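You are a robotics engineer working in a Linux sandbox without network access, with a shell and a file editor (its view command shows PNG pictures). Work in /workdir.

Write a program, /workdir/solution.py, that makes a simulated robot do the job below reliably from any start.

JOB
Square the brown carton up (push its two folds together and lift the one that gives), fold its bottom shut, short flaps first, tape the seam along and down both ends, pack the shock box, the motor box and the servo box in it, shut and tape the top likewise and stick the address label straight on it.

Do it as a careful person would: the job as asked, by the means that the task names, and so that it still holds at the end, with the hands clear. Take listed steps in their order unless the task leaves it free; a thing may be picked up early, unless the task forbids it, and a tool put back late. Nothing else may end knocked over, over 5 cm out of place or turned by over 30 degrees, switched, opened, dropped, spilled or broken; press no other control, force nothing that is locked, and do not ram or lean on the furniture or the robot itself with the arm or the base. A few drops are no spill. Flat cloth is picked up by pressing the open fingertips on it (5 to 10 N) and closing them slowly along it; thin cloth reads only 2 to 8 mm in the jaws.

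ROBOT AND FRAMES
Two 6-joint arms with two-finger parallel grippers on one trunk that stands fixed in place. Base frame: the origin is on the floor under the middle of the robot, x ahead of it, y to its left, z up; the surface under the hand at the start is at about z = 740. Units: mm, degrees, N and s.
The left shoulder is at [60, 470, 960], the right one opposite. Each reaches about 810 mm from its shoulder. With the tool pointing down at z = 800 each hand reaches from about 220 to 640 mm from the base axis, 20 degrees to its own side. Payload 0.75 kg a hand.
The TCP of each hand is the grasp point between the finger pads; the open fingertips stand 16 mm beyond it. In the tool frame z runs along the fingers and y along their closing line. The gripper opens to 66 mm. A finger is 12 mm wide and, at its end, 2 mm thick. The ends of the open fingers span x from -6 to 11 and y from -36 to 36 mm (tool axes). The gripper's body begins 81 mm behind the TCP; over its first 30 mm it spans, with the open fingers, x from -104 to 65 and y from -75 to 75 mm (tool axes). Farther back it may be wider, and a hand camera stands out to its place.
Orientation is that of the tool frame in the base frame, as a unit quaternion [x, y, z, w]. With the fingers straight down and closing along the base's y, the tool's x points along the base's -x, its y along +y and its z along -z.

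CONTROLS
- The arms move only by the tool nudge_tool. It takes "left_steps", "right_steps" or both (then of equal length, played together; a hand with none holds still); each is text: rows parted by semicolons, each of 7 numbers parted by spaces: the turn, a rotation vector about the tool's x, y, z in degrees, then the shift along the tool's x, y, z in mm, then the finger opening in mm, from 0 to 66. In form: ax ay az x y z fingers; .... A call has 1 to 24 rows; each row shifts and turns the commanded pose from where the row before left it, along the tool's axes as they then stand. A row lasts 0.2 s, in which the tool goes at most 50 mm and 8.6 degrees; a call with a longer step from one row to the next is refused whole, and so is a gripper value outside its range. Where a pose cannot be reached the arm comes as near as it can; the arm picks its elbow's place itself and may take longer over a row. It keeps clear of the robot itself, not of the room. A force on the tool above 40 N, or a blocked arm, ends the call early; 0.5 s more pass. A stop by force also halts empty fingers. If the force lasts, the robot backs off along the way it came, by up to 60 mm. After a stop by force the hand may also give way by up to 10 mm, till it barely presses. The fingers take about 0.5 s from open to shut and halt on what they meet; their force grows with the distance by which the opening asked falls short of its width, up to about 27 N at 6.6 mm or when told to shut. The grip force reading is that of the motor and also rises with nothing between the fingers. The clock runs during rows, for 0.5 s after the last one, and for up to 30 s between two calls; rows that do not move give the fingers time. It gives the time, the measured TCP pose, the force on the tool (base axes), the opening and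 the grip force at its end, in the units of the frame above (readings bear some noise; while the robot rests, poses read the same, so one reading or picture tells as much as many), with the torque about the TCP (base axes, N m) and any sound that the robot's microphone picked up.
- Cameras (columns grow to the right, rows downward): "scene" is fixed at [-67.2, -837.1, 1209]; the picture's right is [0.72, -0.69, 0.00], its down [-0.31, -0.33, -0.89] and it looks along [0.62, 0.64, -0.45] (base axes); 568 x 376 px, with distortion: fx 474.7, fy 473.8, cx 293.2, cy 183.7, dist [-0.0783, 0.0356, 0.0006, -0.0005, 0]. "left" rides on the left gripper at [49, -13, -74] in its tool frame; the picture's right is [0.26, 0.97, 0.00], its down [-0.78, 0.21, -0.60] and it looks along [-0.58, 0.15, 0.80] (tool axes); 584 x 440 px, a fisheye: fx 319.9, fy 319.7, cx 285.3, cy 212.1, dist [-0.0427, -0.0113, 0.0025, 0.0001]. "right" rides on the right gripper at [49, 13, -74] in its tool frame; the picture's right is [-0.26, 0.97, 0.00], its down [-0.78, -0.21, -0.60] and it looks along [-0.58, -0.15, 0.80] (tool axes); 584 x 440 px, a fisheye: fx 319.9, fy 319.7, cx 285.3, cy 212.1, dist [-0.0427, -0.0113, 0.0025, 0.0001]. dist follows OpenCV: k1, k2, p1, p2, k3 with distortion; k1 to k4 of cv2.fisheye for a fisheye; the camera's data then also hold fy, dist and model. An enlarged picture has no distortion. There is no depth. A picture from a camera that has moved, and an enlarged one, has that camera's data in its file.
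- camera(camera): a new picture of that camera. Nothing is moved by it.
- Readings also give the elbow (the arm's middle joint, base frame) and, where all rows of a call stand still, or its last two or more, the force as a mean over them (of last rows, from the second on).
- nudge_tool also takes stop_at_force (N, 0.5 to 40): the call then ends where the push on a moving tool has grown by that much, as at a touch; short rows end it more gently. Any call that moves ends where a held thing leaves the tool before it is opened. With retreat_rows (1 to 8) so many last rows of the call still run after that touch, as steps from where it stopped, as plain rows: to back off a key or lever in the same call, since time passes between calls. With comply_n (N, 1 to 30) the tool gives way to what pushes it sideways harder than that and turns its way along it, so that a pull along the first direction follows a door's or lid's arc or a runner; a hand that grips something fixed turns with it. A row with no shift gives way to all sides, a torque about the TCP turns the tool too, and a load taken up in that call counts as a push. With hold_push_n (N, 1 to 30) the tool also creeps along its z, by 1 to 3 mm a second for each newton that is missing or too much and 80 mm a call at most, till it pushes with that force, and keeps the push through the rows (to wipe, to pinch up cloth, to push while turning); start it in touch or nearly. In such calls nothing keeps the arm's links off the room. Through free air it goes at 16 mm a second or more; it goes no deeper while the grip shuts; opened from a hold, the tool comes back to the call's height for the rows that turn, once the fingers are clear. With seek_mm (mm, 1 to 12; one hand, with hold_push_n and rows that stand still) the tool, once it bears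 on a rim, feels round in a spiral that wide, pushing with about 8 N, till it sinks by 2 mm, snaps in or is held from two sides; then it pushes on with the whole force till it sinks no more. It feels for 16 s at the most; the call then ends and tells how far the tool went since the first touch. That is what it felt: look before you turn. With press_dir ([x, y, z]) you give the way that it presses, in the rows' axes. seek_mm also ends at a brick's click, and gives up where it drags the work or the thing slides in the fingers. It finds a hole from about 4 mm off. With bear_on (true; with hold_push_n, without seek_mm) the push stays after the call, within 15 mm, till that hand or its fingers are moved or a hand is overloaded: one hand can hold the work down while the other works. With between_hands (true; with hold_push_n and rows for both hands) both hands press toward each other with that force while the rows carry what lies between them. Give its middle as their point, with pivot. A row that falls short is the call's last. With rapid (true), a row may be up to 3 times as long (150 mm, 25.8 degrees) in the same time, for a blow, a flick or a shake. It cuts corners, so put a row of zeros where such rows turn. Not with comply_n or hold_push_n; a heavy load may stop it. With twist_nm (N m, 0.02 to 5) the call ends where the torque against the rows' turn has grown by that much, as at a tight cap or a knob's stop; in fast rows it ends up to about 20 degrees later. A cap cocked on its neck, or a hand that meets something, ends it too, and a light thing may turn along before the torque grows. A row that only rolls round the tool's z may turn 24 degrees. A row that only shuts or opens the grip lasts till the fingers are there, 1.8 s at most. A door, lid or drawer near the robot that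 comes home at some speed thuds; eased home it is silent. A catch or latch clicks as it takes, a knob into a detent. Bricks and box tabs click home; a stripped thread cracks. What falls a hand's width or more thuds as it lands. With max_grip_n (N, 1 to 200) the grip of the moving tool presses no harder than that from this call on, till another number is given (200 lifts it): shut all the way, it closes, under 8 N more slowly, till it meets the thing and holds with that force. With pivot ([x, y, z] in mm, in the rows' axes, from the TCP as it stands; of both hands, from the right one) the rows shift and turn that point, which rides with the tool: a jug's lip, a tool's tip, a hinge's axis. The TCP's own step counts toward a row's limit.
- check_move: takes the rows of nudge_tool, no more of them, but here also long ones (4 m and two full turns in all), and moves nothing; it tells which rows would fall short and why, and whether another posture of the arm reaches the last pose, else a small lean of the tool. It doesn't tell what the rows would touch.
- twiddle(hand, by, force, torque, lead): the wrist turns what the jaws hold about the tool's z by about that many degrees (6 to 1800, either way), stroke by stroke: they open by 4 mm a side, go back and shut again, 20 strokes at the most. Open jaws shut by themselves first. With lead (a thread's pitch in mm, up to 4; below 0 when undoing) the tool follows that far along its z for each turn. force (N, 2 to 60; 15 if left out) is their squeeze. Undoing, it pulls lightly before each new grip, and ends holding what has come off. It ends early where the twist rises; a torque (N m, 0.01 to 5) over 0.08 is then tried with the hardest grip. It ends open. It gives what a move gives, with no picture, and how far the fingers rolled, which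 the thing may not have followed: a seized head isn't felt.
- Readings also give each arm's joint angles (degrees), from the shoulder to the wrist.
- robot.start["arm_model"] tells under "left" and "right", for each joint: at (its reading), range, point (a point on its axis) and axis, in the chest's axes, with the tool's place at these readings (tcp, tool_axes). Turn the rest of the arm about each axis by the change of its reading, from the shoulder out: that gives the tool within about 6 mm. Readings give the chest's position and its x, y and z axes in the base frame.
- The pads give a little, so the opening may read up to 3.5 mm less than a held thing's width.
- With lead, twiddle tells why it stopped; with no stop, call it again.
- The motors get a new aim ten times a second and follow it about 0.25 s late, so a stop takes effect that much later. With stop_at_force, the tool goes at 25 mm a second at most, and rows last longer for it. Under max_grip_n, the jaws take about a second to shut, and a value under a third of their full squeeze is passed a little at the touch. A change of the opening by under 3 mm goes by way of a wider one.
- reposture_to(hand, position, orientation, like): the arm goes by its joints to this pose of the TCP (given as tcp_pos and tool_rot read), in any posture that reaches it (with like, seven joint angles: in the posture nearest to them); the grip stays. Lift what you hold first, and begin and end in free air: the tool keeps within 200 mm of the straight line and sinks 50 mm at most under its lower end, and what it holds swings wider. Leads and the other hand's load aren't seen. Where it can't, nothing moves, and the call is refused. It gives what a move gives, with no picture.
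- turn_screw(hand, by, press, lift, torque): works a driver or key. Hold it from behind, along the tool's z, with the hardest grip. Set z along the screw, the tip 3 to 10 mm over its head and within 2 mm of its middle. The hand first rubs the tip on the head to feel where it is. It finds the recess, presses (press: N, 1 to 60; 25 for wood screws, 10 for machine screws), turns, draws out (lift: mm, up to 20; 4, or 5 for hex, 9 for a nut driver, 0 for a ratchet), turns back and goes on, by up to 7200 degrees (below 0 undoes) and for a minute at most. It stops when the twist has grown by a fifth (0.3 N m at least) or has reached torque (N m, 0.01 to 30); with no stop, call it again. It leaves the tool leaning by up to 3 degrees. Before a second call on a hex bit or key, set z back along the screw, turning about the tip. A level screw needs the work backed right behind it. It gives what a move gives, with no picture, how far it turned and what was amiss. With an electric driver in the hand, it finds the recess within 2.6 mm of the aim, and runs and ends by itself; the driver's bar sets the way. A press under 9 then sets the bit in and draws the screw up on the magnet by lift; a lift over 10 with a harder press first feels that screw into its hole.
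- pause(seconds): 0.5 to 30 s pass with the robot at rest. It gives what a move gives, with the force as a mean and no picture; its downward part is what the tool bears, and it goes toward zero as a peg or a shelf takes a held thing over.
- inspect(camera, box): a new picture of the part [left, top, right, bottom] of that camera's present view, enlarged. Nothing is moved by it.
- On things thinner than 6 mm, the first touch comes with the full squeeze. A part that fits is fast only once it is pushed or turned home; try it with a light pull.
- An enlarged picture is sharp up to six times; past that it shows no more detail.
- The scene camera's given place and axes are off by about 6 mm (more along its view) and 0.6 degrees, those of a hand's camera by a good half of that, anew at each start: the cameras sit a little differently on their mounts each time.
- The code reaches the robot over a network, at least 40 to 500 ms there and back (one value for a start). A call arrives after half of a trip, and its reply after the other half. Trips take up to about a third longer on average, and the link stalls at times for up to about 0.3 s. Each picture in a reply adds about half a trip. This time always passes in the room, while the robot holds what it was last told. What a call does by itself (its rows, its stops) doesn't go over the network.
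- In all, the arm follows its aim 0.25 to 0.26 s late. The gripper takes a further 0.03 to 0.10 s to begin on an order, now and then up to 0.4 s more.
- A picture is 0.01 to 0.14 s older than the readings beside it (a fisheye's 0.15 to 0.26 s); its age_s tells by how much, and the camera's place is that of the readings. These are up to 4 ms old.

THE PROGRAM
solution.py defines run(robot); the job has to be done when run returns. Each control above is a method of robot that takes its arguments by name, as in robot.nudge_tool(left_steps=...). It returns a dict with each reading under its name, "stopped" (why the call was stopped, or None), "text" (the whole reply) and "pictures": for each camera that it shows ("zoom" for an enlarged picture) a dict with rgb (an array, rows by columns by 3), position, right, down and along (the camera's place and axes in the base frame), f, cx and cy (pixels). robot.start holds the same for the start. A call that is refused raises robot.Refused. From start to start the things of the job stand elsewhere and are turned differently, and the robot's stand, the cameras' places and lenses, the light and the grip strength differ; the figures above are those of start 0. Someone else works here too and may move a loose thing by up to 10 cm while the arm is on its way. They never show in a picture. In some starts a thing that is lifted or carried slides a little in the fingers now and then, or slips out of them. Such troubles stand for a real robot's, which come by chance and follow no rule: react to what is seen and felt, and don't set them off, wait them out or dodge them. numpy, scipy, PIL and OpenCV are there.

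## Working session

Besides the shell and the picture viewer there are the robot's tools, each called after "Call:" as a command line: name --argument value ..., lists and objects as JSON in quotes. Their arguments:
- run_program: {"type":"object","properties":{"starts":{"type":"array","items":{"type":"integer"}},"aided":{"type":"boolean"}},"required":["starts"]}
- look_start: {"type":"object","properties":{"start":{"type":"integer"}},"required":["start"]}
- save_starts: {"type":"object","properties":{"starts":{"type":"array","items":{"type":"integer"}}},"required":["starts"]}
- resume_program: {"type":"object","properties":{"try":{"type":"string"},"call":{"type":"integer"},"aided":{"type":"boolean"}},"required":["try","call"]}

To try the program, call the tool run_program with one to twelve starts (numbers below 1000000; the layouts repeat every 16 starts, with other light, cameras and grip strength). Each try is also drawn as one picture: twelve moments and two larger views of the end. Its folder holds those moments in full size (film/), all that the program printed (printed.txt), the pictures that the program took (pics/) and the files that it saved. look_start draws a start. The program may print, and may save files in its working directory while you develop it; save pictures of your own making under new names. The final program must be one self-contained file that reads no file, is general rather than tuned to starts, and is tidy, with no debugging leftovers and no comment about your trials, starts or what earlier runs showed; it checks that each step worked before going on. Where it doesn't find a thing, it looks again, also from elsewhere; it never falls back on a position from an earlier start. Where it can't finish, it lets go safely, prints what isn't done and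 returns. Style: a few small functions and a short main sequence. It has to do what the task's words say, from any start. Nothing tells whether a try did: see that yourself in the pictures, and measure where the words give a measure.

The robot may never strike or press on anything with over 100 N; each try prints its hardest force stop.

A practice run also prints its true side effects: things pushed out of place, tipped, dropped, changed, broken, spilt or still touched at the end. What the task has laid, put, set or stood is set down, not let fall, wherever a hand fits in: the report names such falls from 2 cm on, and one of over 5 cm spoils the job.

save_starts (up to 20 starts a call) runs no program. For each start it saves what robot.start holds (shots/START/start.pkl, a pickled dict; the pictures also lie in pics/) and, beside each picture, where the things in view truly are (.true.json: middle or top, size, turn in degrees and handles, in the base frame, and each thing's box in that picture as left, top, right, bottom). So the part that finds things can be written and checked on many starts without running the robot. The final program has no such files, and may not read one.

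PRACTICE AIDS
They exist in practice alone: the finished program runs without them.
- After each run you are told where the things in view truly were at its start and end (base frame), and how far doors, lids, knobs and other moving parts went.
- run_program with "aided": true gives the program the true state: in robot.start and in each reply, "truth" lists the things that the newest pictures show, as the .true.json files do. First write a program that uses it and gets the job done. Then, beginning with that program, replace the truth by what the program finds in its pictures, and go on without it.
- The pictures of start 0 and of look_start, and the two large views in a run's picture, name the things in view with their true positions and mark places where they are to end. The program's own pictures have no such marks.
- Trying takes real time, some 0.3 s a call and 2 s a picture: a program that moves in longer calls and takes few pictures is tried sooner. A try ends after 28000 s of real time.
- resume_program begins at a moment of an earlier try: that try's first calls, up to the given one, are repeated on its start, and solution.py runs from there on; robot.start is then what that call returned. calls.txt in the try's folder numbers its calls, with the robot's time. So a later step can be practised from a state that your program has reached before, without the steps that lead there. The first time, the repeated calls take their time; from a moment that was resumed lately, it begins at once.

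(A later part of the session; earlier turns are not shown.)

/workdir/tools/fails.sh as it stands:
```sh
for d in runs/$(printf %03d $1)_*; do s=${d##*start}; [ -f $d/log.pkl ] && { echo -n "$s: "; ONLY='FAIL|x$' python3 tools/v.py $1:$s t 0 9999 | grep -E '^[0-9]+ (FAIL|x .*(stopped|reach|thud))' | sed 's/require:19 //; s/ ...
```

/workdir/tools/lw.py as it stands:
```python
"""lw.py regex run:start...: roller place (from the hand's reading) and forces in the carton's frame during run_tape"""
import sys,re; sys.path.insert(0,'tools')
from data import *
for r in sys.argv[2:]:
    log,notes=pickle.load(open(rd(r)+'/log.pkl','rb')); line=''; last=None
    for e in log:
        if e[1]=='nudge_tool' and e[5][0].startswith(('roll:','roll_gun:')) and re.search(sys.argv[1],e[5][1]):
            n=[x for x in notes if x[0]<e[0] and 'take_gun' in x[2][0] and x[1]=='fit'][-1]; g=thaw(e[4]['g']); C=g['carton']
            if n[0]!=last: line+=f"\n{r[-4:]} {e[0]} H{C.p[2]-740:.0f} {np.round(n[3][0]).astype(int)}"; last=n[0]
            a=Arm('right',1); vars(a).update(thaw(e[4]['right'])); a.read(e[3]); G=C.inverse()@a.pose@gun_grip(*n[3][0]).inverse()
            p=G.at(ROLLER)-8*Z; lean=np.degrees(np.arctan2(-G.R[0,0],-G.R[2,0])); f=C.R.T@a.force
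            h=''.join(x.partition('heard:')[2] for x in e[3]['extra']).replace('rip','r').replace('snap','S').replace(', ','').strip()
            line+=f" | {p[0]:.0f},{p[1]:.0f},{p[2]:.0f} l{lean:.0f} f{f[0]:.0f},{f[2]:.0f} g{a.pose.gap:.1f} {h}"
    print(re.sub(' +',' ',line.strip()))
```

Call:
run_program --starts '[6412,6415,6400,6401,6403,6405,6409,6410,6411,6413,6414,6404]' --aided true

```text
start 6412: the program ran to its end; ended at 1271 s after 454 calls; force stops 0; side effects: none; picture: runs/074_start6412/film.png
truly, at the start (base frame, mm): brown carton middle [410.0, -236.0, 742.0], turned -73.0 degrees; shock box middle [421.0, 56.0, 758.0], turned -105.0 degrees; brown carton inside top [367.0, -249.0, 818.0], turned -73.0 degrees; motor box middle [328.0, 19.0, 767.0], turned -105.0 degrees; servo box middle [359.0, 131.0, 762.0], turned -105.0 degrees; address label middle [559.0, -17.0, 815.0], turned -75.0 degrees; brown carton back wall middle [454.0, -379.0, 751.0], turned to 178.0 degrees (shut 90.0, open 0.0); brown carton back bottom flap middle [370.0, -406.0, 751.0], turned to 0.0 degrees (shut 90.0, open 0.0); brown carton back top flap middle [539.0, -353.0, 751.0], turned to 0.0 degrees (shut 90.0, open 0.0); spares board middle [378.0, 57.0, 743.0], turned -105.0 degrees; brown carton left wall middle [401.0, -208.0, 748.0], turned to 2.0 degrees (shut 90.0, open 0.0); brown carton front bottom flap middle [325.0, -263.0, 742.0], turned to 0.0 degrees (shut 90.0, open 0.0); brown carton front top flap middle [495.0, -210.0, 742.0], turned to 0.0 degrees (shut 90.0, open 0.0); red tape gun middle [446.0, -610.0, 769.0], turned 2.0 degrees; brown carton left bottom flap middle [320.0, -233.0, 748.0], turned to 0.0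 degrees (shut 90.0, open 0.0); brown carton left top flap middle [482.0, -182.0, 748.0], turned to 0.0 degrees (shut 90.0, open 0.0)
truly, at the end (base frame, mm): brown carton middle [441.0, -232.0, 792.0], turned -65.0 degrees; address label middle [382.0, -251.0, 848.0], turned -156.0 degrees; brown carton right top flap middle [401.0, -329.0, 838.0], turned to 91.8 degrees (shut 90.0, open 0.0); brown carton left top flap middle [344.0, -204.0, 839.0], turned to 90.0 degrees (shut 90.0, open 0.0); brown carton right wall middle [418.0, -363.0, 792.0], turned to 88.7 degrees (shut 90.0, open 0.0); brown carton left wall middle [327.0, -169.0, 792.0], turned to 88.7 degrees (shut 90.0, open 0.0); brown carton back top flap middle [338.0, -284.0, 843.0], turned to 89.7 degrees (shut 90.0, open 0.0); brown carton front top flap middle [407.0, -248.0, 843.0], turned to 90.3 degrees (shut 90.0, open 0.0); red tape gun middle [450.0, -609.0, 769.0], turned 1.0 degrees; spares board middle [378.0, 57.0, 743.0], turned -105.0 degrees; brown carton back wall middle [304.0, -300.0, 792.0], turned to 91.3 degrees (shut 90.0, open 0.0); label feeder middle [585.0, -11.0, 777.0], turned -75.0 degrees
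truly, parts that move: brown carton back wall turns from 90 (shut) to 0 (open) degrees: 178 at the start, 45 to 178 on the way, 91.3 at the end; brown carton back bottom flap turns from 90 (shut) to 0 (open) degrees: 0 at the start, -53.4 to 90.4 on the way, 90 at the end; brown carton back top flap turns from 90 (shut) to 0 (open) degrees: 0 at the start, -21 to 90.4 on the way, 89.7 at the end; brown carton left wall turns from 90 (shut) to 0 (open) degrees: 2 at the start, 2 to 135 on the way, 88.7 at the end; brown carton front bottom flap turns from 90 (shut) to 0 (open) degrees: 0 at the start, -2.7 to 90.4 on the way, 90 at the end; brown carton front top flap turns from 90 (shut) to 0 (open) degrees: 0 at the start, -110.3 to 90.4 on the way, 90.3 at the end; brown carton left bottom flap turns from 90 (shut) to 0 (open) degrees: 0 at the start, 0 to 152.3 on the way, 89.7 at the end; brown carton left top flap turns from 90 (shut) to 0 (open) degrees: 0 at the start, -74.5 to 141.2 on the way, 90 at the end

start 6415: the program ran to its end; ended at 1599 s after 521 calls; force stops 0; side effects: none; picture: runs/074_start6415/film.png
truly, at the start (base frame, mm): shock box middle [464.0, -8.0, 758.0], turned -81.0 degrees; brown carton inside top [443.0, -324.0, 818.0], turned -84.0 degrees; motor box middle [395.0, -80.0, 767.0], turned -81.0 degrees; servo box middle [376.0, 35.0, 762.0], turned -81.0 degrees; address label middle [611.0, -78.0, 815.0], turned -91.0 degrees; spares board middle [424.0, -24.0, 743.0], turned -81.0 degrees; brown carton left bottom flap middle [400.0, -299.0, 748.0], turned to 0.0 degrees (shut 90.0, open 0.0); brown carton front bottom flap middle [399.0, -329.0, 742.0], turned to 0.0 degrees (shut 90.0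, open 0.0); brown carton back bottom flap middle [415.0, -478.0, 751.0], turned to 0.0 degrees (shut 90.0, open 0.0); brown carton left wall middle [485.0, -290.0, 748.0], turned to 2.0 degrees (shut 90.0, open 0.0); brown carton back wall middle [503.0, -469.0, 751.0], turned to 178.0 degrees (shut 90.0, open 0.0); brown carton left top flap middle [569.0, -281.0, 748.0], turned to 0.0 degrees (shut 90.0, open 0.0); brown carton front top flap middle [576.0, -311.0, 742.0], turned to 0.0 degrees (shut 90.0, open 0.0); label feeder middle [637.0, -78.0, 777.0], turned -91.0 degrees; brown carton back top flap middle [592.0, -460.0, 751.0], turned to 0.0 degrees (shut 90.0, open 0.0); red tape gun middle [503.0, -643.0, 769.0], turned 1.0 degrees
truly, at the end (base frame, mm): brown carton middle [446.0, -240.0, 792.0], turned -64.0 degrees; address label middle [389.0, -258.0, 845.0], turned -151.0 degrees; brown carton left top flap middle [348.0, -214.0, 839.0], turned to 90.0 degrees (shut 90.0, open 0.0); brown carton right top flap middle [408.0, -338.0, 838.0], turned to 91.8 degrees (shut 90.0, open 0.0); brown carton left wall middle [330.0, -180.0, 792.0], turned to 88.6 degrees (shut 90.0, open 0.0); brown carton right wall middle [425.0, -371.0, 792.0], turned to 88.6 degrees (shut 90.0, open 0.0); brown carton front top flap middle [412.0, -257.0, 843.0], turned to 90.3 degrees (shut 90.0, open 0.0); brown carton back top flap middle [344.0, -295.0, 843.0], turned to 90.0 degrees (shut 90.0, open 0.0); spares board middle [424.0, -23.0, 743.0], turned -81.0 degrees; red tape gun middle [506.0, -641.0, 769.0], turned 1.0 degrees; brown carton back wall middle [310.0, -312.0, 792.0], turned to 91.4 degrees (shut 90.0, open 0.0); label feeder middle [637.0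, -78.0, 777.0], turned -91.0 degrees
truly, parts that move: brown carton left bottom flap turns from 90 (shut) to 0 (open) degrees: 0 at the start, 0 to 154.9 on the way, 89.7 at the end; brown carton front bottom flap turns from 90 (shut) to 0 (open) degrees: 0 at the start, -2.4 to 90.4 on the way, 90 at the end; brown carton back bottom flap turns from 90 (shut) to 0 (open) degrees: 0 at the start, -56.4 to 90.4 on the way, 90 at the end; brown carton left wall turns from 90 (shut) to 0 (open) degrees: 2 at the start, 2 to 135 on the way, 88.6 at the end; brown carton back wall turns from 90 (shut) to 0 (open) degrees: 178 at the start, 45 to 178 on the way, 91.4 at the end; brown carton left top flap turns from 90 (shut) to 0 (open) degrees: 0 at the start, -70 to 141.2 on the way, 90 at the end; brown carton front top flap turns from 90 (shut) to 0 (open) degrees: 0 at the start, -111.5 to 90.4 on the way, 90.3 at the end; brown carton back top flap turns from 90 (shut) to 0 (open) degrees: 0 at the start, -20.6 to 90.4 on the way, 90 at the end

start 6400: the program ran to its end; ended at 1537 s after 494 calls; force stops 0; side effects: none; picture: runs/074_start6400/film.png
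truly, at the start (base frame, mm): brown carton middle [462.0, -292.0, 742.0], turned -91.0 degrees; shock box middle [380.0, 93.0, 758.0], turned -168.0 degrees; brown carton inside top [417.0, -292.0, 818.0], turned -91.0 degrees; motor box middle [304.0, 158.0, 767.0], turned -168.0 degrees; servo box middle [418.0, 183.0, 762.0], turned -168.0 degrees; address label middle [492.0, -67.0, 815.0], turned -84.0 degrees; brown carton back bottom flap middle [371.0, -441.0, 751.0], turned to 0.0 degrees (shut 90.0, open 0.0); brown carton back wall middle [459.0, -442.0, 751.0], turned to 178.0 degrees (shut 90.0, open 0.0); brown carton front bottom flap middle [373.0, -291.0, 742.0], turned to 0.0 degrees (shut 90.0, open 0.0); spares board middle [361.0, 132.0, 743.0], turned -168.0 degrees; brown carton left bottom flap middle [377.0, -261.0, 748.0], turned to 0.0 degrees (shut 90.0, open 0.0); brown carton left wall middle [462.0, -262.0, 748.0], turned to 2.0 degrees (shut 90.0, open 0.0); brown carton right bottom flap middle [374.0, -471.0, 744.0], turned to -0.0 degrees (shut 90.0, open 0.0); brown carton right wall middle [459.0, -473.0, 744.0], turned to 2.0 degrees (shut 90.0, open 0.0); brown carton back top flap middle [548.0, -444.0, 751.0], turned to 0.0 degrees (shut 90.0, open 0.0); brown carton front top flap middle [550.0, -294.0, 742.0], turned to 0.0 degrees (shut 90.0, open 0.0)
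truly, at the end (base frame, mm): brown carton middle [428.0, -234.0, 792.0], turned -65.0 degrees; address label middle [370.0, -257.0, 848.0], turned -155.0 degrees; brown carton left top flap middle [330.0, -207.0, 839.0], turned to 90.0 degrees (shut 90.0, open 0.0); brown carton right top flap middle [388.0, -331.0, 838.0], turned to 91.9 degrees (shut 90.0, open 0.0); brown carton left wall middle [313.0, -173.0, 792.0], turned to 88.7 degrees (shut 90.0, open 0.0); brown carton right wall middle [405.0, -366.0, 792.0], turned to 88.7 degrees (shut 90.0, open 0.0); brown carton front top flap middle [393.0, -251.0, 843.0], turned to 90.3 degrees (shut 90.0, open 0.0); brown carton back top flap middle [325.0, -287.0, 843.0], turned to 89.7 degrees (shut 90.0, open 0.0); red tape gun middle [407.0, -647.0, 769.0], turned 0.0 degrees; label feeder middle [518.0, -64.0, 777.0], turned -84.0 degrees; brown carton back wall middle [291.0, -303.0, 792.0], turned to 91.3 degrees (shut 90.0, open 0.0); spares board middle [361.0, 132.0, 743.0], turned -168.0 degrees; brown carton right bottom flap middle [388.0, -331.0, 745.0], turned to 89.7 degrees (shut 90.0, open 0.0); brown carton back bottom flap middle [325.0, -287.0, 742.0], turned to 90.0 degrees (shut 90.0, open 0.0); orange t-shirt middle [620.0, 134.0, 775.0], its own corners (two of the hem, then the upper outer ends) [[625.0, 215.0, 742.0], [643.0, 139.0, 741.0], [522.0, 118.0, 741.0], [693.0, 195.0, 743.0]], the middle of its top edge [568.0, 42.0, 742.0], 17% lying open
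truly, parts that move: brown carton back bottom flap turns from 90 (shut) to 0 (open) degrees: 0 at the start, -55.2 to 90.3 on the way, 90 at the end; brown carton back wall turns from 90 (shut) to 0 (open) degrees: 178 at the start, 45 to 178 on the way, 91.3 at the end; brown carton front bottom flap turns from 90 (shut) to 0 (open) degrees: 0 at the start, -2.7 to 90.4 on the way, 90 at the end; brown carton left bottom flap turns from 90 (shut) to 0 (open) degrees: 0 at the start, 0 to 154.5 on the way, 89.7 at the end; brown carton left wall turns from 90 (shut) to 0 (open) degrees: 2 at the start, 2 to 135 on the way, 88.7 at the end; brown carton right bottom flap turns from 90 (shut) to 0 (open) degrees: -0 at the start, -0 to 150 on the way, 89.7 at the end; brown carton right wall turns from 90 (shut) to 0 (open) degrees: 2 at the start, 2 to 135 on the way, 88.7 at the end; brown carton back top flap turns from 90 (shut) to 0 (open) degrees: 0 at the start, -20.3 to 90.4 on the way, 89.7 at the end

start 6401: the program ran to its end; ended at 1484 s after 532 calls; force stops 0; side effects: none; picture: runs/074_start6401/film.png
truly, at the start (base frame, mm): brown carton middle [375.0, -240.0, 742.0], turned -90.0 degrees; shock box middle [379.0, 163.0, 758.0], turned -76.0 degrees; brown carton inside top [330.0, -240.0, 818.0], turned -90.0 degrees; motor box middle [317.0, 85.0, 767.0], turned -76.0 degrees; servo box middle [288.0, 198.0, 762.0], turned -76.0 degrees; address label middle [494.0, -15.0, 815.0], turned -90.0 degrees; spares board middle [341.0, 143.0, 743.0], turned -76.0 degrees; label feeder middle [520.0, -15.0, 777.0], turned -90.0 degrees; brown carton left wall middle [375.0, -210.0, 748.0], turned to 2.0 degrees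 (shut 90.0, open 0.0); brown carton left bottom flap middle [290.0, -210.0, 748.0], turned to 0.0 degrees (shut 90.0, open 0.0); brown carton front bottom flap middle [286.0, -240.0, 742.0], turned to 0.0 degrees (shut 90.0, open 0.0); brown carton left top flap middle [460.0, -210.0, 748.0], turned to 0.0 degrees (shut 90.0, open 0.0); brown carton front top flap middle [464.0, -240.0, 742.0], turned to 0.0 degrees (shut 90.0, open 0.0); brown carton back wall middle [375.0, -390.0, 751.0], turned to 178.0 degrees (shut 90.0, open 0.0); brown carton back bottom flap middle [286.0, -390.0, 751.0], turned to 0.0 degrees (shut 90.0, open 0.0); orange t-shirt middle [620.0, 184.0, 775.0], its own corners (two of the hem, then the upper outer ends) [[624.0, 265.0, 742.0], [643.0, 189.0, 741.0], [522.0, 168.0, 741.0], [693.0, 245.0, 743.0]], the middle of its top edge [568.0, 92.0, 742.0], 17% lying open
truly, at the end (base frame, mm): brown carton middle [432.0, -188.0, 792.0], turned -62.0 degrees; address label middle [380.0, -207.0, 848.0], turned -153.0 degrees; brown carton left top flap middle [333.0, -165.0, 839.0], turned to 90.0 degrees (shut 90.0, open 0.0); brown carton right top flap middle [397.0, -287.0, 838.0], turned to 91.7 degrees (shut 90.0, open 0.0); brown carton left wall middle [314.0, -132.0, 792.0], turned to 88.6 degrees (shut 90.0, open 0.0); brown carton right wall middle [416.0, -320.0, 792.0], turned to 88.6 degrees (shut 90.0, open 0.0); brown carton back top flap middle [332.0, -246.0, 843.0], turned to 89.8 degrees (shut 90.0, open 0.0); brown carton front top flap middle [399.0, -206.0, 843.0], turned to 90.3 degrees (shut 90.0, open 0.0); label feeder middle [520.0, -15.0, 777.0], turned -90.0 degrees; spares board middle [341.0, 143.0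, 743.0], turned -76.0 degrees; red tape gun middle [412.0, -630.0, 769.0], turned -1.0 degrees; brown carton back wall middle [299.0, -264.0, 792.0], turned to 91.4 degrees (shut 90.0, open 0.0); orange t-shirt middle [620.0, 184.0, 775.0], its own corners (two of the hem, then the upper outer ends) [[624.0, 265.0, 742.0], [643.0, 189.0, 741.0], [522.0, 168.0, 741.0], [693.0, 245.0, 743.0]], the middle of its top edge [568.0, 92.0, 742.0], 17% lying open
truly, parts that move: brown carton left wall turns from 90 (shut) to 0 (open) degrees: 2 at the start, 2 to 135 on the way, 88.6 at the end; brown carton left bottom flap turns from 90 (shut) to 0 (open) degrees: 0 at the start, 0 to 157.6 on the way, 89.7 at the end; brown carton front bottom flap turns from 90 (shut) to 0 (open) degrees: 0 at the start, -2.3 to 90.4 on the way, 90 at the end; brown carton left top flap turns from 90 (shut) to 0 (open) degrees: 0 at the start, -71.9 to 141.2 on the way, 90 at the end; brown carton front top flap turns from 90 (shut) to 0 (open) degrees: 0 at the start, -111.4 to 90.4 on the way, 90.3 at the end; brown carton back wall turns from 90 (shut) to 0 (open) degrees: 178 at the start, 45 to 178 on the way, 91.4 at the end; brown carton back bottom flap turns from 90 (shut) to 0 (open) degrees: 0 at the start, -55.8 to 90.4 on the way, 90 at the end; brown carton back top flap turns from 90 (shut) to 0 (open) degrees: 0 at the start, -19.8 to 90.4 on the way, 89.8 at the end

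start 6403: the program ran to its end; ended at 637 s after 245 calls; force stops 0; side effects: none; picture: runs/074_start6403/film.png
truly, at the start (base frame, mm): brown carton middle [430.0, -216.0, 742.0], turned -72.0 degrees; shock box middle [395.0, 44.0, 758.0], turned 92.0 degrees; brown carton inside top [388.0, -230.0, 818.0], turned -72.0 degrees; motor box middle [473.0, 106.0, 767.0], turned 92.0 degrees; servo box middle [477.0, -9.0, 762.0], turned 92.0 degrees; address label middle [608.0, -36.0, 815.0], turned -120.0 degrees; spares board middle [436.0, 55.0, 743.0], turned 92.0 degrees; brown carton back bottom flap middle [392.0, -386.0, 751.0], turned to 0.0 degrees (shut 90.0, open 0.0); brown carton front bottom flap middle [346.0, -243.0, 742.0], turned to 0.0 degrees (shut 90.0, open 0.0); brown carton back wall middle [477.0, -358.0, 751.0], turned to 178.0 degrees (shut 90.0, open 0.0); brown carton left bottom flap middle [340.0, -213.0, 748.0], turned to 0.0 degrees (shut 90.0, open 0.0); brown carton left wall middle [421.0, -187.0, 748.0], turned to 2.0 degrees (shut 90.0, open 0.0); brown carton back top flap middle [561.0, -331.0, 751.0], turned to 0.0 degrees (shut 90.0, open 0.0); brown carton front top flap middle [515.0, -188.0, 742.0], turned to 0.0 degrees (shut 90.0, open 0.0); brown carton left top flap middle [501.0, -161.0, 748.0], turned to 0.0 degrees (shut 90.0, open 0.0); label feeder middle [631.0, -49.0, 777.0], turned -120.0 degrees
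truly, at the end (base frame, mm): brown carton middle [349.0, -317.0, 866.0], turned -46.0 degrees; shock box middle [395.0, 44.0, 758.0], turned 92.0 degrees; brown carton inside top [405.0, -264.0, 911.0], turned -46.0 degrees; motor box middle [473.0, 106.0, 767.0], turned 92.0 degrees; servo box middle [477.0, -9.0, 762.0], turned 92.0 degrees; address label middle [608.0, -36.0, 815.0], turned -120.0 degrees; brown carton right bottom flap middle [456.0, -314.0, 913.0], turned to 90.9 degrees (shut 90.0, open 0.0); brown carton front bottom flap middle [377.0, -290.0, 917.0], turned to 90.2 degrees (shut 90.0, open 0.0); brown carton right wall middle [481.0, -343.0, 866.0], turned to 87.4 degrees (shut 90.0, open 0.0); brown carton back bottom flap middle [437.0, -242.0, 917.0], turned to 90.3 degrees (shut 90.0, open 0.0)
truly, parts that move: brown carton back bottom flap turns from 90 (shut) to 0 (open) degrees: 0 at the start, -53.2 to 90.4 on the way, 90.3 at the end; brown carton front bottom flap turns from 90 (shut) to 0 (open) degrees: 0 at the start, -3.5 to 90.4 on the way, 90.2 at the end; brown carton back wall turns from 90 (shut) to 0 (open) degrees: 178 at the start, 45 to 178 on the way, 92.6 at the end; brown carton left bottom flap turns from 90 (shut) to 0 (open) degrees: 0 at the start, 0 to 153.7 on the way, 92.1 at the end; brown carton left wall turns from 90 (shut) to 0 (open) degrees: 2 at the start, 2 to 135 on the way, 87.4 at the end; brown carton back top flap turns from 90 (shut) to 0 (open) degrees: 0 at the start, 0 to 5.1 on the way, 1 at the end; brown carton front top flap turns from 90 (shut) to 0 (open) degrees: 0 at the start, -4 to 3.4 on the way, 0.3 at the end; brown carton left top flap turns from 90 (shut) to 0 (open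) degrees: 0 at the start, 0 to 2.4 on the way, 1.2 at the end

start 6405: the program ran to its end; ended at 1384 s after 456 calls; force stops 0; side effects: none; picture: runs/074_start6405/film.png
truly, at the start (base frame, mm): brown carton middle [436.0, -188.0, 742.0], turned -95.0 degrees; shock box middle [460.0, 75.0, 758.0], turned -92.0 degrees; brown carton inside top [391.0, -184.0, 818.0], turned -95.0 degrees; motor box middle [378.0, 18.0, 767.0], turned -92.0 degrees; servo box middle [382.0, 134.0, 762.0], turned -92.0 degrees; address label middle [569.0, 11.0, 815.0], turned -101.0 degrees; brown carton front bottom flap middle [347.0, -180.0, 742.0], turned to 0.0 degrees (shut 90.0, open 0.0); brown carton left bottom flap middle [354.0, -151.0, 748.0], turned to 0.0 degrees (shut 90.0, open 0.0); brown carton back bottom flap middle [333.0, -330.0, 751.0], turned to 0.0 degrees (shut 90.0, open 0.0); brown carton left wall middle [438.0, -158.0, 748.0], turned to 2.0 degrees (shut 90.0, open 0.0); brown carton back wall middle [422.0, -338.0, 751.0], turned to 178.0 degrees (shut 90.0, open 0.0); brown carton right bottom flap middle [335.0, -360.0, 744.0], turned to -0.0 degrees (shut 90.0, open 0.0); spares board middle [418.0, 66.0, 743.0], turned -92.0 degrees; brown carton left top flap middle [523.0, -166.0, 748.0], turned to 0.0 degrees (shut 90.0, open 0.0); brown carton front top flap middle [524.0, -196.0, 742.0], turned to 0.0 degrees (shut 90.0, open 0.0); brown carton back top flap middle [510.0, -346.0, 751.0], turned to 0.0 degrees (shut 90.0, open 0.0)
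truly, at the end (base frame, mm): brown carton middle [435.0, -232.0, 792.0], turned -65.0 degrees; address label middle [379.0, -256.0, 847.0], turned -156.0 degrees; brown carton left top flap middle [338.0, -204.0, 839.0], turned to 90.0 degrees (shut 90.0, open 0.0); brown carton right top flap middle [396.0, -328.0, 839.0], turned to 90.0 degrees (shut 90.0, open 0.0); brown carton left wall middle [321.0, -170.0, 792.0], turned to 88.6 degrees (shut 90.0, open 0.0); brown carton right wall middle [413.0, -363.0, 792.0], turned to 88.6 degrees (shut 90.0, open 0.0); brown carton front top flap middle [401.0, -248.0, 843.0], turned to 90.3 degrees (shut 90.0, open 0.0); brown carton back top flap middle [333.0, -284.0, 843.0], turned to 89.6 degrees (shut 90.0, open 0.0); red tape gun middle [483.0, -565.0, 769.0], turned 5.0 degrees; spares board middle [418.0, 67.0, 743.0], turned -92.0 degrees; brown carton back wall middle [298.0, -301.0, 792.0], turned to 91.4 degrees (shut 90.0, open 0.0); label feeder middle [595.0, 6.0, 777.0], turned -101.0 degrees; brown carton front bottom flap middle [401.0, -248.0, 742.0], turned to 90.0 degrees (shut 90.0, open 0.0); brown carton back bottom flap middle [333.0, -284.0, 742.0], turned to 90.0 degrees (shut 90.0, open 0.0)
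truly, parts that move: brown carton front bottom flap turns from 90 (shut) to 0 (open) degrees: 0 at the start, -2.6 to 90.4 on the way, 90 at the end; brown carton left bottom flap turns from 90 (shut) to 0 (open) degrees: 0 at the start, 0 to 152.1 on the way, 89.7 at the end; brown carton back bottom flap turns from 90 (shut) to 0 (open) degrees: 0 at the start, -56.5 to 90.3 on the way, 90 at the end; brown carton left wall turns from 90 (shut) to 0 (open) degrees: 2 at the start, 2 to 135 on the way, 88.6 at the end; brown carton back wall turns from 90 (shut) to 0 (open) degrees: 178 at the start, 45 to 178 on the way, 91.4 at the end; brown carton right bottom flap turns from 90 (shut) to 0 (open) degrees: -0 at the start, -0 to 150.5 on the way, 89.7 at the end; brown carton left top flap turns from 90 (shut) to 0 (open) degrees: 0 at the start, -70.5 to 141.2 on the way, 90 at the end; brown carton front top flap turns from 90 (shut) to 0 (open) degrees: 0 at the start, -110.9 to 90.3 on the way, 90.3 at the end

start 6409: the program ran to its end; ended at 1396 s after 467 calls; force stops 0; side effects: none; picture: runs/074_start6409/film.png
truly, at the start (base frame, mm): brown carton middle [398.0, -119.0, 742.0], turned -89.0 degrees; shock box middle [346.0, 209.0, 758.0], turned 100.0 degrees; brown carton inside top [353.0, -120.0, 818.0], turned -89.0 degrees; motor box middle [415.0, 282.0, 767.0], turned 100.0 degrees; servo box middle [435.0, 168.0, 762.0], turned 100.0 degrees; address label middle [581.0, 100.0, 815.0], turned -93.0 degrees; spares board middle [386.0, 226.0, 743.0], turned 100.0 degrees; brown carton left bottom flap middle [312.0, -91.0, 748.0], turned to 0.0 degrees (shut 90.0, open 0.0); brown carton front bottom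 flap middle [309.0, -121.0, 742.0], turned to 0.0 degrees (shut 90.0, open 0.0); brown carton left wall middle [397.0, -89.0, 748.0], turned to 2.0 degrees (shut 90.0, open 0.0); brown carton back bottom flap middle [312.0, -271.0, 751.0], turned to 0.0 degrees (shut 90.0, open 0.0); brown carton back wall middle [401.0, -269.0, 751.0], turned to 178.0 degrees (shut 90.0, open 0.0); brown carton left top flap middle [482.0, -87.0, 748.0], turned to 0.0 degrees (shut 90.0, open 0.0); brown carton front top flap middle [487.0, -117.0, 742.0], turned to 0.0 degrees (shut 90.0, open 0.0); brown carton back top flap middle [490.0, -267.0, 751.0], turned to 0.0 degrees (shut 90.0, open 0.0); label feeder middle [607.0, 98.0, 777.0], turned -93.0 degrees
truly, at the end (base frame, mm): brown carton middle [435.0, -171.0, 792.0], turned -59.0 degrees; address label middle [381.0, -197.0, 848.0], turned -151.0 degrees; brown carton left top flap middle [335.0, -153.0, 839.0], turned to 90.1 degrees (shut 90.0, open 0.0); brown carton right top flap middle [405.0, -271.0, 838.0], turned to 92.4 degrees (shut 90.0, open 0.0); red tape gun middle [439.0, -458.0, 769.0], turned 5.0 degrees; brown carton left wall middle [314.0, -121.0, 792.0], turned to 88.6 degrees (shut 90.0, open 0.0); brown carton right wall middle [425.0, -304.0, 792.0], turned to 88.6 degrees (shut 90.0, open 0.0); brown carton back top flap middle [338.0, -234.0, 843.0], turned to 89.7 degrees (shut 90.0, open 0.0); brown carton front top flap middle [402.0, -191.0, 843.0], turned to 90.4 degrees (shut 90.0, open 0.0); brown carton back wall middle [305.0, -254.0, 792.0], turned to 91.4 degrees (shut 90.0, open 0.0); spares board middle [386.0, 226.0, 743.0], turned 100.0 degrees; label feeder middle [607.0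, 98.0, 777.0], turned -93.0 degrees
truly, parts that move: brown carton left bottom flap turns from 90 (shut) to 0 (open) degrees: 0 at the start, 0 to 158.9 on the way, 89.7 at the end; brown carton front bottom flap turns from 90 (shut) to 0 (open) degrees: 0 at the start, -2.5 to 90.5 on the way, 90 at the end; brown carton left wall turns from 90 (shut) to 0 (open) degrees: 2 at the start, 2 to 135 on the way, 88.6 at the end; brown carton back bottom flap turns from 90 (shut) to 0 (open) degrees: 0 at the start, -53.9 to 90.4 on the way, 90 at the end; brown carton back wall turns from 90 (shut) to 0 (open) degrees: 178 at the start, 45 to 178 on the way, 91.4 at the end; brown carton left top flap turns from 90 (shut) to 0 (open) degrees: 0 at the start, -72.9 to 141.3 on the way, 90.1 at the end; brown carton front top flap turns from 90 (shut) to 0 (open) degrees: 0 at the start, -113.4 to 90.4 on the way, 90.4 at the end; brown carton back top flap turns from 90 (shut) to 0 (open) degrees: 0 at the start, -21.6 to 90.4 on the way, 89.7 at the end

start 6410: the simulator could not run this start; take another

start 6411: the program ran to its end; ended at 1240 s after 445 calls; force stops 0; side effects: none; picture: runs/074_start6411/film.png
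truly, at the start (base frame, mm): brown carton middle [486.0, -229.0, 742.0], turned -102.0 degrees; shock box middle [405.0, 49.0, 758.0], turned -104.0 degrees; brown carton inside top [442.0, -220.0, 818.0], turned -102.0 degrees; motor box middle [313.0, 10.0, 767.0], turned -104.0 degrees; servo box middle [341.0, 122.0, 762.0], turned -104.0 degrees; address label middle [525.0, 11.0, 815.0], turned -78.0 degrees; spares board middle [362.0, 49.0, 743.0], turned -104.0 degrees; brown carton left bottom flap middle [409.0, -182.0, 748.0], turned to 0.0 degrees (shut 90.0, open 0.0); brown carton front bottom flap middle [399.0, -210.0, 742.0], turned to 0.0 degrees (shut 90.0, open 0.0); brown carton back bottom flap middle [367.0, -357.0, 751.0], turned to 0.0 degrees (shut 90.0, open 0.0); brown carton left wall middle [492.0, -200.0, 748.0], turned to 2.0 degrees (shut 90.0, open 0.0); label feeder middle [551.0, 16.0, 777.0], turned -78.0 degrees; brown carton back wall middle [454.0, -376.0, 751.0], turned to 178.0 degrees (shut 90.0, open 0.0); brown carton right bottom flap middle [365.0, -387.0, 744.0], turned to -0.0 degrees (shut 90.0, open 0.0); brown carton left top flap middle [575.0, -217.0, 748.0], turned to 0.0 degrees (shut 90.0, open 0.0); brown carton front top flap middle [572.0, -248.0, 742.0], turned to 0.0 degrees (shut 90.0, open 0.0)
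truly, at the end (base frame, mm): brown carton middle [443.0, -238.0, 792.0], turned -65.0 degrees; address label middle [392.0, -258.0, 847.0], turned -156.0 degrees; brown carton left top flap middle [346.0, -210.0, 839.0], turned to 90.0 degrees (shut 90.0, open 0.0); brown carton right top flap middle [403.0, -334.0, 838.0], turned to 91.6 degrees (shut 90.0, open 0.0); brown carton left wall middle [329.0, -176.0, 792.0], turned to 88.7 degrees (shut 90.0, open 0.0); red tape gun middle [438.0, -552.0, 769.0], turned 12.0 degrees; brown carton right wall middle [420.0, -369.0, 792.0], turned to 88.7 degrees (shut 90.0, open 0.0); brown carton front top flap middle [409.0, -254.0, 843.0], turned to 90.3 degrees (shut 90.0, open 0.0); brown carton back top flap middle [340.0, -290.0, 843.0], turned to 89.8 degrees (shut 90.0, open 0.0); spares board middle [362.0, 50.0, 743.0], turned -104.0 degrees; label feeder middle [551.0, 16.0, 777.0], turned -78.0 degrees; brown carton back wall middle [306.0, -307.0, 792.0], turned to 91.3 degrees (shut 90.0, open 0.0); brown carton front bottom flap middle [409.0, -254.0, 742.0], turned to 90.0 degrees (shut 90.0, open 0.0)
truly, parts that move: brown carton left bottom flap turns from 90 (shut) to 0 (open) degrees: 0 at the start, 0 to 153 on the way, 89.7 at the end; brown carton front bottom flap turns from 90 (shut) to 0 (open) degrees: 0 at the start, -2.5 to 90.4 on the way, 90 at the end; brown carton back bottom flap turns from 90 (shut) to 0 (open) degrees: 0 at the start, -56.4 to 90.3 on the way, 90 at the end; brown carton left wall turns from 90 (shut) to 0 (open) degrees: 2 at the start, 2 to 135 on the way, 88.7 at the end; brown carton back wall turns from 90 (shut) to 0 (open) degrees: 178 at the start, 45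 to 178 on the way, 91.3 at the end; brown carton right bottom flap turns from 90 (shut) to 0 (open) degrees: -0 at the start, -0 to 149.6 on the way, 89.7 at the end; brown carton left top flap turns from 90 (shut) to 0 (open) degrees: 0 at the start, -71.1 to 141.1 on the way, 90 at the end; brown carton front top flap turns from 90 (shut) to 0 (open) degrees: 0 at the start, -107.4 to 90.4 on the way, 90.3 at the end

start 6413: the simulator could not run this start; take another

start 6414: the program did not end by itself; ended at 784 s after 323 calls; force stops 0; side effects: servo pack is still touched; picture: runs/074_start6414/film.png
truly, at the start (base frame, mm): brown carton middle [458.0, -222.0, 742.0], turned -84.0 degrees; shock box middle [360.0, 155.0, 758.0], turned 93.0 degrees; brown carton inside top [413.0, -227.0, 818.0], turned -84.0 degrees; motor box middle [437.0, 219.0, 767.0], turned 93.0 degrees; servo box middle [442.0, 103.0, 762.0], turned 93.0 degrees; address label middle [551.0, -11.0, 815.0], turned -93.0 degrees; brown carton back wall middle [473.0, -371.0, 751.0], turned to 178.0 degrees (shut 90.0, open 0.0); brown carton back bottom flap middle [385.0, -381.0, 751.0], turned to 0.0 degrees (shut 90.0, open 0.0); brown carton back top flap middle [562.0, -362.0, 751.0], turned to 0.0 degrees (shut 90.0, open 0.0); spares board middle [401.0, 167.0, 743.0], turned 93.0 degrees; brown carton left wall middle [455.0, -192.0, 748.0], turned to 2.0 degrees (shut 90.0, open 0.0); brown carton front bottom flap middle [369.0, -231.0, 742.0], turned to 0.0 degrees (shut 90.0, open 0.0); brown carton left bottom flap middle [370.0, -201.0, 748.0], turned to 0.0 degrees (shut 90.0, open 0.0); brown carton front top flap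 middle [546.0, -213.0, 742.0], turned to 0.0 degrees (shut 90.0, open 0.0); brown carton left top flap middle [539.0, -184.0, 748.0], turned to 0.0 degrees (shut 90.0, open 0.0); red tape gun middle [479.0, -585.0, 769.0], turned 0.0 degrees
truly, at the end (base frame, mm): brown carton middle [444.0, -196.0, 792.0], turned -63.0 degrees; shock box middle [409.0, -292.0, 759.0], turned 27.0 degrees; brown carton inside top [376.0, -230.0, 748.0], turned -63.0 degrees; motor box middle [382.0, -237.0, 766.0], turned 24.0 degrees; servo box middle [380.0, -234.0, 958.0], turned 24.0 degrees; address label middle [551.0, -11.0, 815.0], turned -93.0 degrees; brown carton back top flap middle [305.0, -273.0, 881.0], turned to -8.8 degrees (shut 90.0, open 0.0); brown carton front top flap middle [476.0, -180.0, 858.0], turned to -67.4 degrees (shut 90.0, open 0.0); brown carton left top flap middle [318.0, -118.0, 869.0], turned to -37.9 degrees (shut 90.0, open 0.0); brown carton right top flap middle [438.0, -352.0, 867.0], turned to -44.1 degrees (shut 90.0, open 0.0); brown carton back wall middle [310.0, -271.0, 792.0], turned to 92.6 degrees (shut 90.0, open 0.0); brown carton right wall middle [425.0, -329.0, 792.0], turned to 87.4 degrees (shut 90.0, open 0.0); brown carton left wall middle [329.0, -138.0, 792.0], turned to 87.4 degrees (shut 90.0, open 0.0); brown carton front bottom flap middle [410.0, -213.0, 742.0], turned to 90.0 degrees (shut 90.0, open 0.0); brown carton back bottom flap middle [344.0, -254.0, 742.0], turned to 90.0 degrees (shut 90.0, open 0.0); brown carton right bottom flap middle [407.0, -295.0, 745.0], turned to 89.7 degrees (shut 90.0, open 0.0)
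truly, parts that move: brown carton back wall turns from 90 (shut) to 0 (open) degrees: 178 at the start, 45 to 178 on the way, 92.6 at the end; brown carton back bottom flap turns from 90 (shut) to 0 (open) degrees: 0 at the start, -53.4 to 90.4 on the way, 90 at the end; brown carton back top flap turns from 90 (shut) to 0 (open) degrees: 0 at the start, -20.6 to 2.5 on the way, -8.8 at the end; brown carton left wall turns from 90 (shut) to 0 (open) degrees: 2 at the start, 2 to 135 on the way, 87.4 at the end; brown carton front bottom flap turns from 90 (shut) to 0 (open) degrees: 0 at the start, -2.7 to 90.3 on the way, 90 at the end; brown carton left bottom flap turns from 90 (shut) to 0 (open) degrees: 0 at the start, 0 to 152 on the way, 89.7 at the end; brown carton front top flap turns from 90 (shut) to 0 (open) degrees: 0 at the start, -114.5 to 2.6 on the way, -67.4 at the end; brown carton left top flap turns from 90 (shut) to 0 (open) degrees: 0 at the start, -76.6 to 1.5 on the way, -37.9 at the end

start 6404: the program ran to its end; ended at 1307 s after 467 calls; force stops 0; side effects: none; picture: runs/074_start6404/film.png
truly, at the start (base frame, mm): brown carton middle [354.0, -149.0, 742.0], turned -85.0 degrees; shock box middle [294.0, 186.0, 758.0], turned 70.0 degrees; brown carton inside top [310.0, -153.0, 818.0], turned -85.0 degrees; motor box middle [390.0, 214.0, 767.0], turned 70.0 degrees; servo box middle [349.0, 106.0, 762.0], turned 70.0 degrees; address label middle [518.0, 13.0, 815.0], turned -84.0 degrees; spares board middle [337.0, 181.0, 743.0], turned 70.0 degrees; brown carton left wall middle [352.0, -119.0, 748.0], turned to 2.0 degrees (shut 90.0, open 0.0); brown carton back wall middle [367.0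, -299.0, 751.0], turned to 178.0 degrees (shut 90.0, open 0.0); brown carton left top flap middle [436.0, -112.0, 748.0], turned to 0.0 degrees (shut 90.0, open 0.0); brown carton front top flap middle [443.0, -142.0, 742.0], turned to 0.0 degrees (shut 90.0, open 0.0); brown carton left bottom flap middle [267.0, -126.0, 748.0], turned to 0.0 degrees (shut 90.0, open 0.0); brown carton back top flap middle [455.0, -291.0, 751.0], turned to 0.0 degrees (shut 90.0, open 0.0); brown carton front bottom flap middle [266.0, -157.0, 742.0], turned to 0.0 degrees (shut 90.0, open 0.0); brown carton back bottom flap middle [278.0, -306.0, 751.0], turned to 0.0 degrees (shut 90.0, open 0.0); label feeder middle [544.0, 15.0, 777.0], turned -84.0 degrees
truly, at the end (base frame, mm): brown carton middle [436.0, -187.0, 792.0], turned -61.0 degrees; address label middle [385.0, -207.0, 845.0], turned -152.0 degrees; brown carton left top flap middle [337.0, -166.0, 839.0], turned to 90.1 degrees (shut 90.0, open 0.0); brown carton right top flap middle [403.0, -286.0, 838.0], turned to 92.0 degrees (shut 90.0, open 0.0); brown carton left wall middle [318.0, -133.0, 792.0], turned to 88.6 degrees (shut 90.0, open 0.0); red tape gun middle [383.0, -565.0, 769.0], turned 6.0 degrees; brown carton right wall middle [422.0, -319.0, 792.0], turned to 88.6 degrees (shut 90.0, open 0.0); brown carton back top flap middle [337.0, -246.0, 843.0], turned to 90.0 degrees (shut 90.0, open 0.0); brown carton front top flap middle [403.0, -206.0, 843.0], turned to 90.3 degrees (shut 90.0, open 0.0); label feeder middle [544.0, 15.0, 777.0], turned -84.0 degrees; brown carton back wall middle [304.0, -265.0, 792.0], turned to 91.4 degrees (shut 90.0, open 0.0); spares board middle [337.0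, 181.0, 743.0], turned 70.0 degrees
truly, parts that move: brown carton left wall turns from 90 (shut) to 0 (open) degrees: 2 at the start, 2 to 135 on the way, 88.6 at the end; brown carton back wall turns from 90 (shut) to 0 (open) degrees: 178 at the start, 45 to 178 on the way, 91.4 at the end; brown carton left top flap turns from 90 (shut) to 0 (open) degrees: 0 at the start, -73.8 to 141.3 on the way, 90.1 at the end; brown carton front top flap turns from 90 (shut) to 0 (open) degrees: 0 at the start, -113.7 to 90.4 on the way, 90.3 at the end; brown carton left bottom flap turns from 90 (shut) to 0 (open) degrees: 0 at the start, 0 to 158.6 on the way, 89.7 at the end; brown carton back top flap turns from 90 (shut) to 0 (open) degrees: 0 at the start, -21 to 90.4 on the way, 90 at the end; brown carton front bottom flap turns from 90 (shut) to 0 (open) degrees: 0 at the start, -3.4 to 90.5 on the way, 90 at the end; brown carton back bottom flap turns from 90 (shut) to 0 (open) degrees: 0 at the start, -54 to 90.4 on the way, 90 at the end
```

```bash
cd /workdir; cp -r src tmp/src_074; bash tools/fails.sh 74 150; for d in runs/074_*; do echo $d $(tr -s ' ' < $d/printed.txt | head -c 500); done; ls runs/074_start6414; tail -5 runs/074_start6414/calls.txt; ALL=1 python3 tools/amb2.py 74 2>&1 | cut -c1-200
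```

```text
6400: 320 require:20 check_hold:309 ('the right hand does not hold the servo box',);
6401: 251 require:20 take_box:1274 ('the shock box is out of reach',);288 require:20 take_box:1274 ('the shock box is out of reach',);
6403: 189 x roll_quarter:1238 turn_over:1261 left hand out of reach, approached as far as the arm can: row 11 (row 11: the arm can't take that pose from thi;191 check_reply:289 roll_quarter:1238 ('a hand cannot reach its place',);207 x travel:293 locate:711 right hand out of reach, approached as far as the arm can: row 6 (row 6: joint 5 at its end (1 is at the shoulder); short ;209 check_reply:289 travel:293 ('a hand cannot reach its place',);220 x travel:293 locate:711 right hand out of reach, approached as far as the arm can: row 6 (row 6: joint 5 at its end (1 is at the shoulder); short ;222 check_reply:289 travel:293 ('a hand cannot reach its place',);233 x travel:293 locate:711 right hand out of reach, approached as far as the arm can: row 6 (row 6: joint 5 at its end (1 is at the shoulder); short ;235 check_reply:289 travel:293 ('a hand cannot reach its place',);244 main:0 ('turn the carton over',);
6404: 
6405: 
6409: 
6411: 
6412: 
6415: 419 x travel:293 stick_label:1377 left hand out of reach, approached as far as the arm can: row 10 (row 10: the arm is stretched; short by 12.0 mm and;420 check_reply:289 travel:293 ('a hand cannot reach its place',);469 x travel:293 locate:711 left hand out of reach, approached as far as the arm can: row 9 (row 9: the arm can't take that pose from this posture; sh;471 check_reply:289 travel:293 ('a hand cannot reach its place',);
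runs/074_start6400 Trouble: the right hand does not hold the servo box
runs/074_start6401 Trouble: the shock box is out of reach Trouble: the shock box is out of reach
runs/074_start6403 Trouble: a hand cannot reach its place Trouble: a hand cannot reach its place Trouble: a hand cannot reach its place Trouble: a hand cannot reach its place FAILED turn the carton over
runs/074_start6404
runs/074_start6405
runs/074_start6409
runs/074_start6410
runs/074_start6411
runs/074_start6412
runs/074_start6413
runs/074_start6414
runs/074_start6415 Trouble: a hand cannot reach its place Trouble: a hand cannot reach its place
calls.txt
film
film.png
pics
printed.txt
solution.py
319 774.6 s nudge_tool
320 776.6 s nudge_tool
321 778.3 s nudge_tool
322 780.0 s nudge_tool
323 784.4 s nudge_tool
6400 177 H171 | l 68 65 62 61 61 53 6 2 top 64 64 58 | r 15 14 15 16 17 14 9 2 top 13 29 43
6400 457 H101 | l 56 54 51 49 47 42 38 32 top 63 64 62 | r 38 32 33 34 32 31 32 34 top 43 36 16
6401 176 H171 | l 67 66 62 61 61 59 7 1 top 63 66 64 | r 33 33 33 35 37 37 7 2 top 57 47 29
6401 493 H101 | l 58 54 51 50 46 43 39 32 top 64 66 64 | r 33 33 26 32 37 36 37 36 top 56 46 23
6403 184 H171 | l 54 53 55 55 16 1 2 1 top 64 64 61 | r 68 42 35 63 41 63 73 82 top 30 17 14
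6404 176 H171 | l 65 61 61 59 60 57 17 1 top 64 67 63 | r 16 16 14 13 14 11 8 3 top 46 60 60
6404 428 H101 | l 54 51 49 47 45 40 38 35 top 65 68 66 | r 31 33 31 33 33 34 37 36 top 72 61 38
6405 179 H171 | l 79 75 76 76 77 79 47 3 top 64 64 58 | r 15 15 15 14 11 7 3 1 top 16 45 63
6405 420 H101 | l 76 79 76 74 71 66 62 54 top 63 65 63 | r 39 37 37 36 38 38 40 38 top 65 56 37
6409 176 H171 | l 79 77 72 68 70 60 3 0 top 62 66 63 | r 33 31 39 36 38 39 9 3 top 58 50 31
6409 429 H101 | l 65 64 58 53 48 44 40 36 top 60 63 63 | r 36 32 32 36 37 37 35 33 top 57 47 26
6411 178 H171 | l 72 64 63 60 60 60 26 2 top 63 63 57 | r 15 15 13 20 15 11 3 1 top 15 43 64
6411 408 H101 | l 56 50 50 47 44 42 39 36 top 63 63 64 | r 33 32 31 32 31 31 32 31 top 63 61 46
6412 177 H171 | l 73 67 66 65 61 7 1 1 top 64 66 62 | r 20 17 19 21 20 20 6 1 top 21 40 47
6412 418 H101 | l 56 53 51 47 42 42 40 35 top 67 67 65 | r 29 28 28 29 31 32 28 27 top 55 52 36
6415 178 H171 | l 76 74 74 75 78 67 13 2 top 64 64 60 | r 22 23 31 46 45 38 28 18 top 15 25 37
6415 408 H101 | l 80 81 77 55 29 56 58 49 top 68 69 68 | r 40 33 33 37 34 36 38 36 top 53 41 18
```

```bash
cd /workdir; python3 tools/v.py 74:6403 t 140 245 | cut -c1-260 | head -120
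```

```text
runs/074_start6403 Trouble: a hand cannot reach its place
Trouble: a hand cannot reach its place
Trouble: a hand cannot reach its place
Trouble: a hand cannot reach its place
FAILED turn the carton over
146 fit take_gun:1119 tape_seam:1209 [38.3 5.7 -7.1] q0.44
149 fit take_gun:1119 tape_seam:1209 [36.6 10.1 -5.5] q0.59
153 x roll_gun:1088 tape_right_e:1136 heard: rip
154 x roll_gun:1088 tape_lid:1145 heard: rip
156 x roll_gun:1088 tape_lid:1147 heard: rip, rip
157 x roll_gun:1088 tape_lid:1149 heard: rip, rip
160 x roll_gun:1088 tape_lid:1156 heard: rip, rip
161 x roll_gun:1088 tape_lid:1156 heard: rip
162 x roll_gun:1088 tape_lid:1156 heard: rip
165 x roll_gun:1088 tape_left_en:1166 heard: rip, rip
167 x roll_gun:1088 tape_left_en:1175 heard: snap
184 fit locate:713 tape_seam:1215 [ 443.4 -295.5 141. 1.7 90. 64. 90. 90. ] q0.64 true [ 441. -287.] 144 @184
189 x roll_quarter:1238 turn_over:1261 left hand out of reach, approached as far as the arm can: row 11 (row 11: the arm can't take that pose from this posture; short by 4.0 mm and 2.0 degrees)
191 FAIL check_reply:289 roll_quarter:1238 ('a hand cannot reach its place',)
202 fit locate:713 [ 409.5 -275.4 133.9 -4.3 90. 28.2 90. 90. ] q0.55 true [ 405. -264.] 134 @202
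206 fit locate:713 count_quarte:1248 [ 414.3 -274.7 134. -9.3 90. 90. 90. 90. ] q0.28 true [ 405. -264.] 134 @206
207 x travel:293 locate:711 right hand out of reach, approached as far as the arm can: row 6 (row 6: joint 5 at its end (1 is at the shoulder); short by 11.0 mm and 1.0 degrees)
209 FAIL check_reply:289 travel:293 ('a hand cannot reach its place',)
219 fit locate:713 [ 414.7 -276.2 133.8 -9.8 90. 90. 90. 90. ] q0.26 true [ 405. -264.] 134 @219
220 x travel:293 locate:711 right hand out of reach, approached as far as the arm can: row 6 (row 6: joint 5 at its end (1 is at the shoulder); short by 11.0 mm and 1.0 degrees)
222 FAIL check_reply:289 travel:293 ('a hand cannot reach its place',)
232 fit locate:713 [ 414.9 -275. 133.5 -10. 90. 90. 90. 90. ] q0.30 true [ 405. -264.] 134 @232
233 x travel:293 locate:711 right hand out of reach, approached as far as the arm can: row 6 (row 6: joint 5 at its end (1 is at the shoulder); short by 11.0 mm and 1.0 degrees)
235 FAIL check_reply:289 travel:293 ('a hand cannot reach its place',)
244 FAIL main:0 ('turn the carton over',)
```

```bash
cd /workdir; python3 tools/lw.py 'tape_left_end|withdraw_gun|tape_lid' 74:6403 74:6412 | cut -c1-220 | head -50; cat tools/v.py | head -40
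```

```text
6403 154 H171 [37 10 -5] | -92,-2,29 l-15 f-1,-8 g21.9 r | -91,0,27 l-15 f-3,-2 g21.9 | -75,1,13 l-17 f-4,6 g21.9 rr | 6,1,13 l-17 f-4,6 g21.9 rr | 67,-1,14 l8 f-2,6 g21.9 rr | 95,1,11 l40 f-4,5 g21.9 r | 102,1,10 l45 f-
6412 147 H171 [49 11 -2] | -94,1,31 l-14 f-0,-9 g21.8 r | -91,2,29 l-15 f-2,-3 g21.8 | -75,4,14 l-17 f-4,6 g21.9 rr | 7,5,13 l-16 f-3,6 g21.9 rr | 65,2,14 l8 f-3,5 g21.9 rrrr | 97,4,11 l40 f-7,2 g21.9 r | 104,5,10 l45 f-
6412 388 H101 [50 7 0] | -91,-0,28 l-14 f-2,-6 g21.7 r | -91,-1,27 l-15 f-2,-2 g21.7 | -75,3,7 l-16 f-3,2 g21.7 r | 5,3,6 l-15 f-2,1 g21.7 rrr | 68,2,6 l9 f-2,-0 g21.7 rrrr | 113,8,-7 l37 f-6,-5 g21.7 r | 119,7,-9 l42 f-
"""v.py run [t lo hi]|[z lo hi cols scale]|[c lo hi]|[m lo hi]: notes, zooms, camera pictures with fits, moves"""
import sys; sys.path.insert(0,'tools')
from data import *
A=sys.argv[1:]; d=rd(A[0] if A else ''); mode=A[1] if len(A)>1 else 't'; lo,hi=(int(A[2]),int(A[3])) if len(A)>3 else (0,9999)
log,notes=pickle.load(open(d+'/log.pkl','rb')); ONLY=os.environ.get('ONLY','.'); import re
def truth(call):
    T={}
    for e in log:
        if e[0]<=call: T.update({t['name'].replace('brown carton ',''):dict(t,call=e[0]) for t in e[3].get('truth',[])})
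    return T
if 't' in mode:
    print(d,open(d+'/printed.txt').read().strip()[-900:]); ev=[]
    for c,k,w,o in notes:
        if k=='fit':
            if any(c2==c and k2=='fit' and w2==w and o2[1]>o[1] for c2,k2,w2,o2 in notes) and 'survey' not in ''.join(w): continue
            if 'survey' in ''.join(w) and o[1]<.3: continue
            s=f'{o[0]} q{o[1]:.2f}'
            if w[0].startswith('locate'):
                t=truth(c).get('inside')
                if t: s+=f" true {np.round(t['top'][:2])} {t['yaw']%180:.0f} @{t['call']}"
        else: s=str(o)[:200]
        ev.append((c,k,wh(w),s))
    for e in log:
        if e[3]['extra']: ev.append((e[0],'x',wh(e[5]),' '.join(e[3]['extra'])[:200]))
    for e in sorted(ev,key=lambda e:e[0]):
        if lo<=e[0]<=hi and re.search(ONLY,e[2]+e[1]): print(re.sub(' +',' ',' '.join(map(str,e))))
if 'm' in mode:
    for e in log:
        if lo<=e[0]<=hi and e[1] in('nudge_tool','pause') and e[4] and re.search(ONLY,' '.join(e[5])):
            s=f"{e[0]} {e[3]['clock']:.0f}s {wh(e[5],1) if not e[5][0].startswith(('roll','travel')) else wh(e[5])}"
            for h in('left','right'):
                if h+'_steps' in e[2]:
                    a=Arm(h,1 if h=='right' else -1); vars(a).update(thaw(e[4][h])); a.read(e[3])
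                    s+=f" {h[0].upper()}{np.round(a.goal.p).astype(int)} e{a.pose.p-a.goal.p} a{np.linalg.norm(rotvec(a.goal.R.T@a.pose.R)):.0f} g{a.pose.gap:.1f} f{np.round(a.force).astype(int)}"
            if e[1]!='pause': print(re.sub(' +',' ',s))
if 'z' in mode or 'c' in mode:
    S=[s for s in shots(d) if lo<=s[0]<=hi and ('z' if s[1]=='zoom' else 'c') in mode and s[1]!='scene' and re.search(ONLY,' '.join(s[6]))]; ims=[]
    for s in S:
        lab=f"{s[0]} {wh([x for x in s[6] if not x.startswith('zoom')],1)}"
        if s[1]=='zoom' or 'r' in mode: ims.append(bgr(s[2],lab)); continue
```

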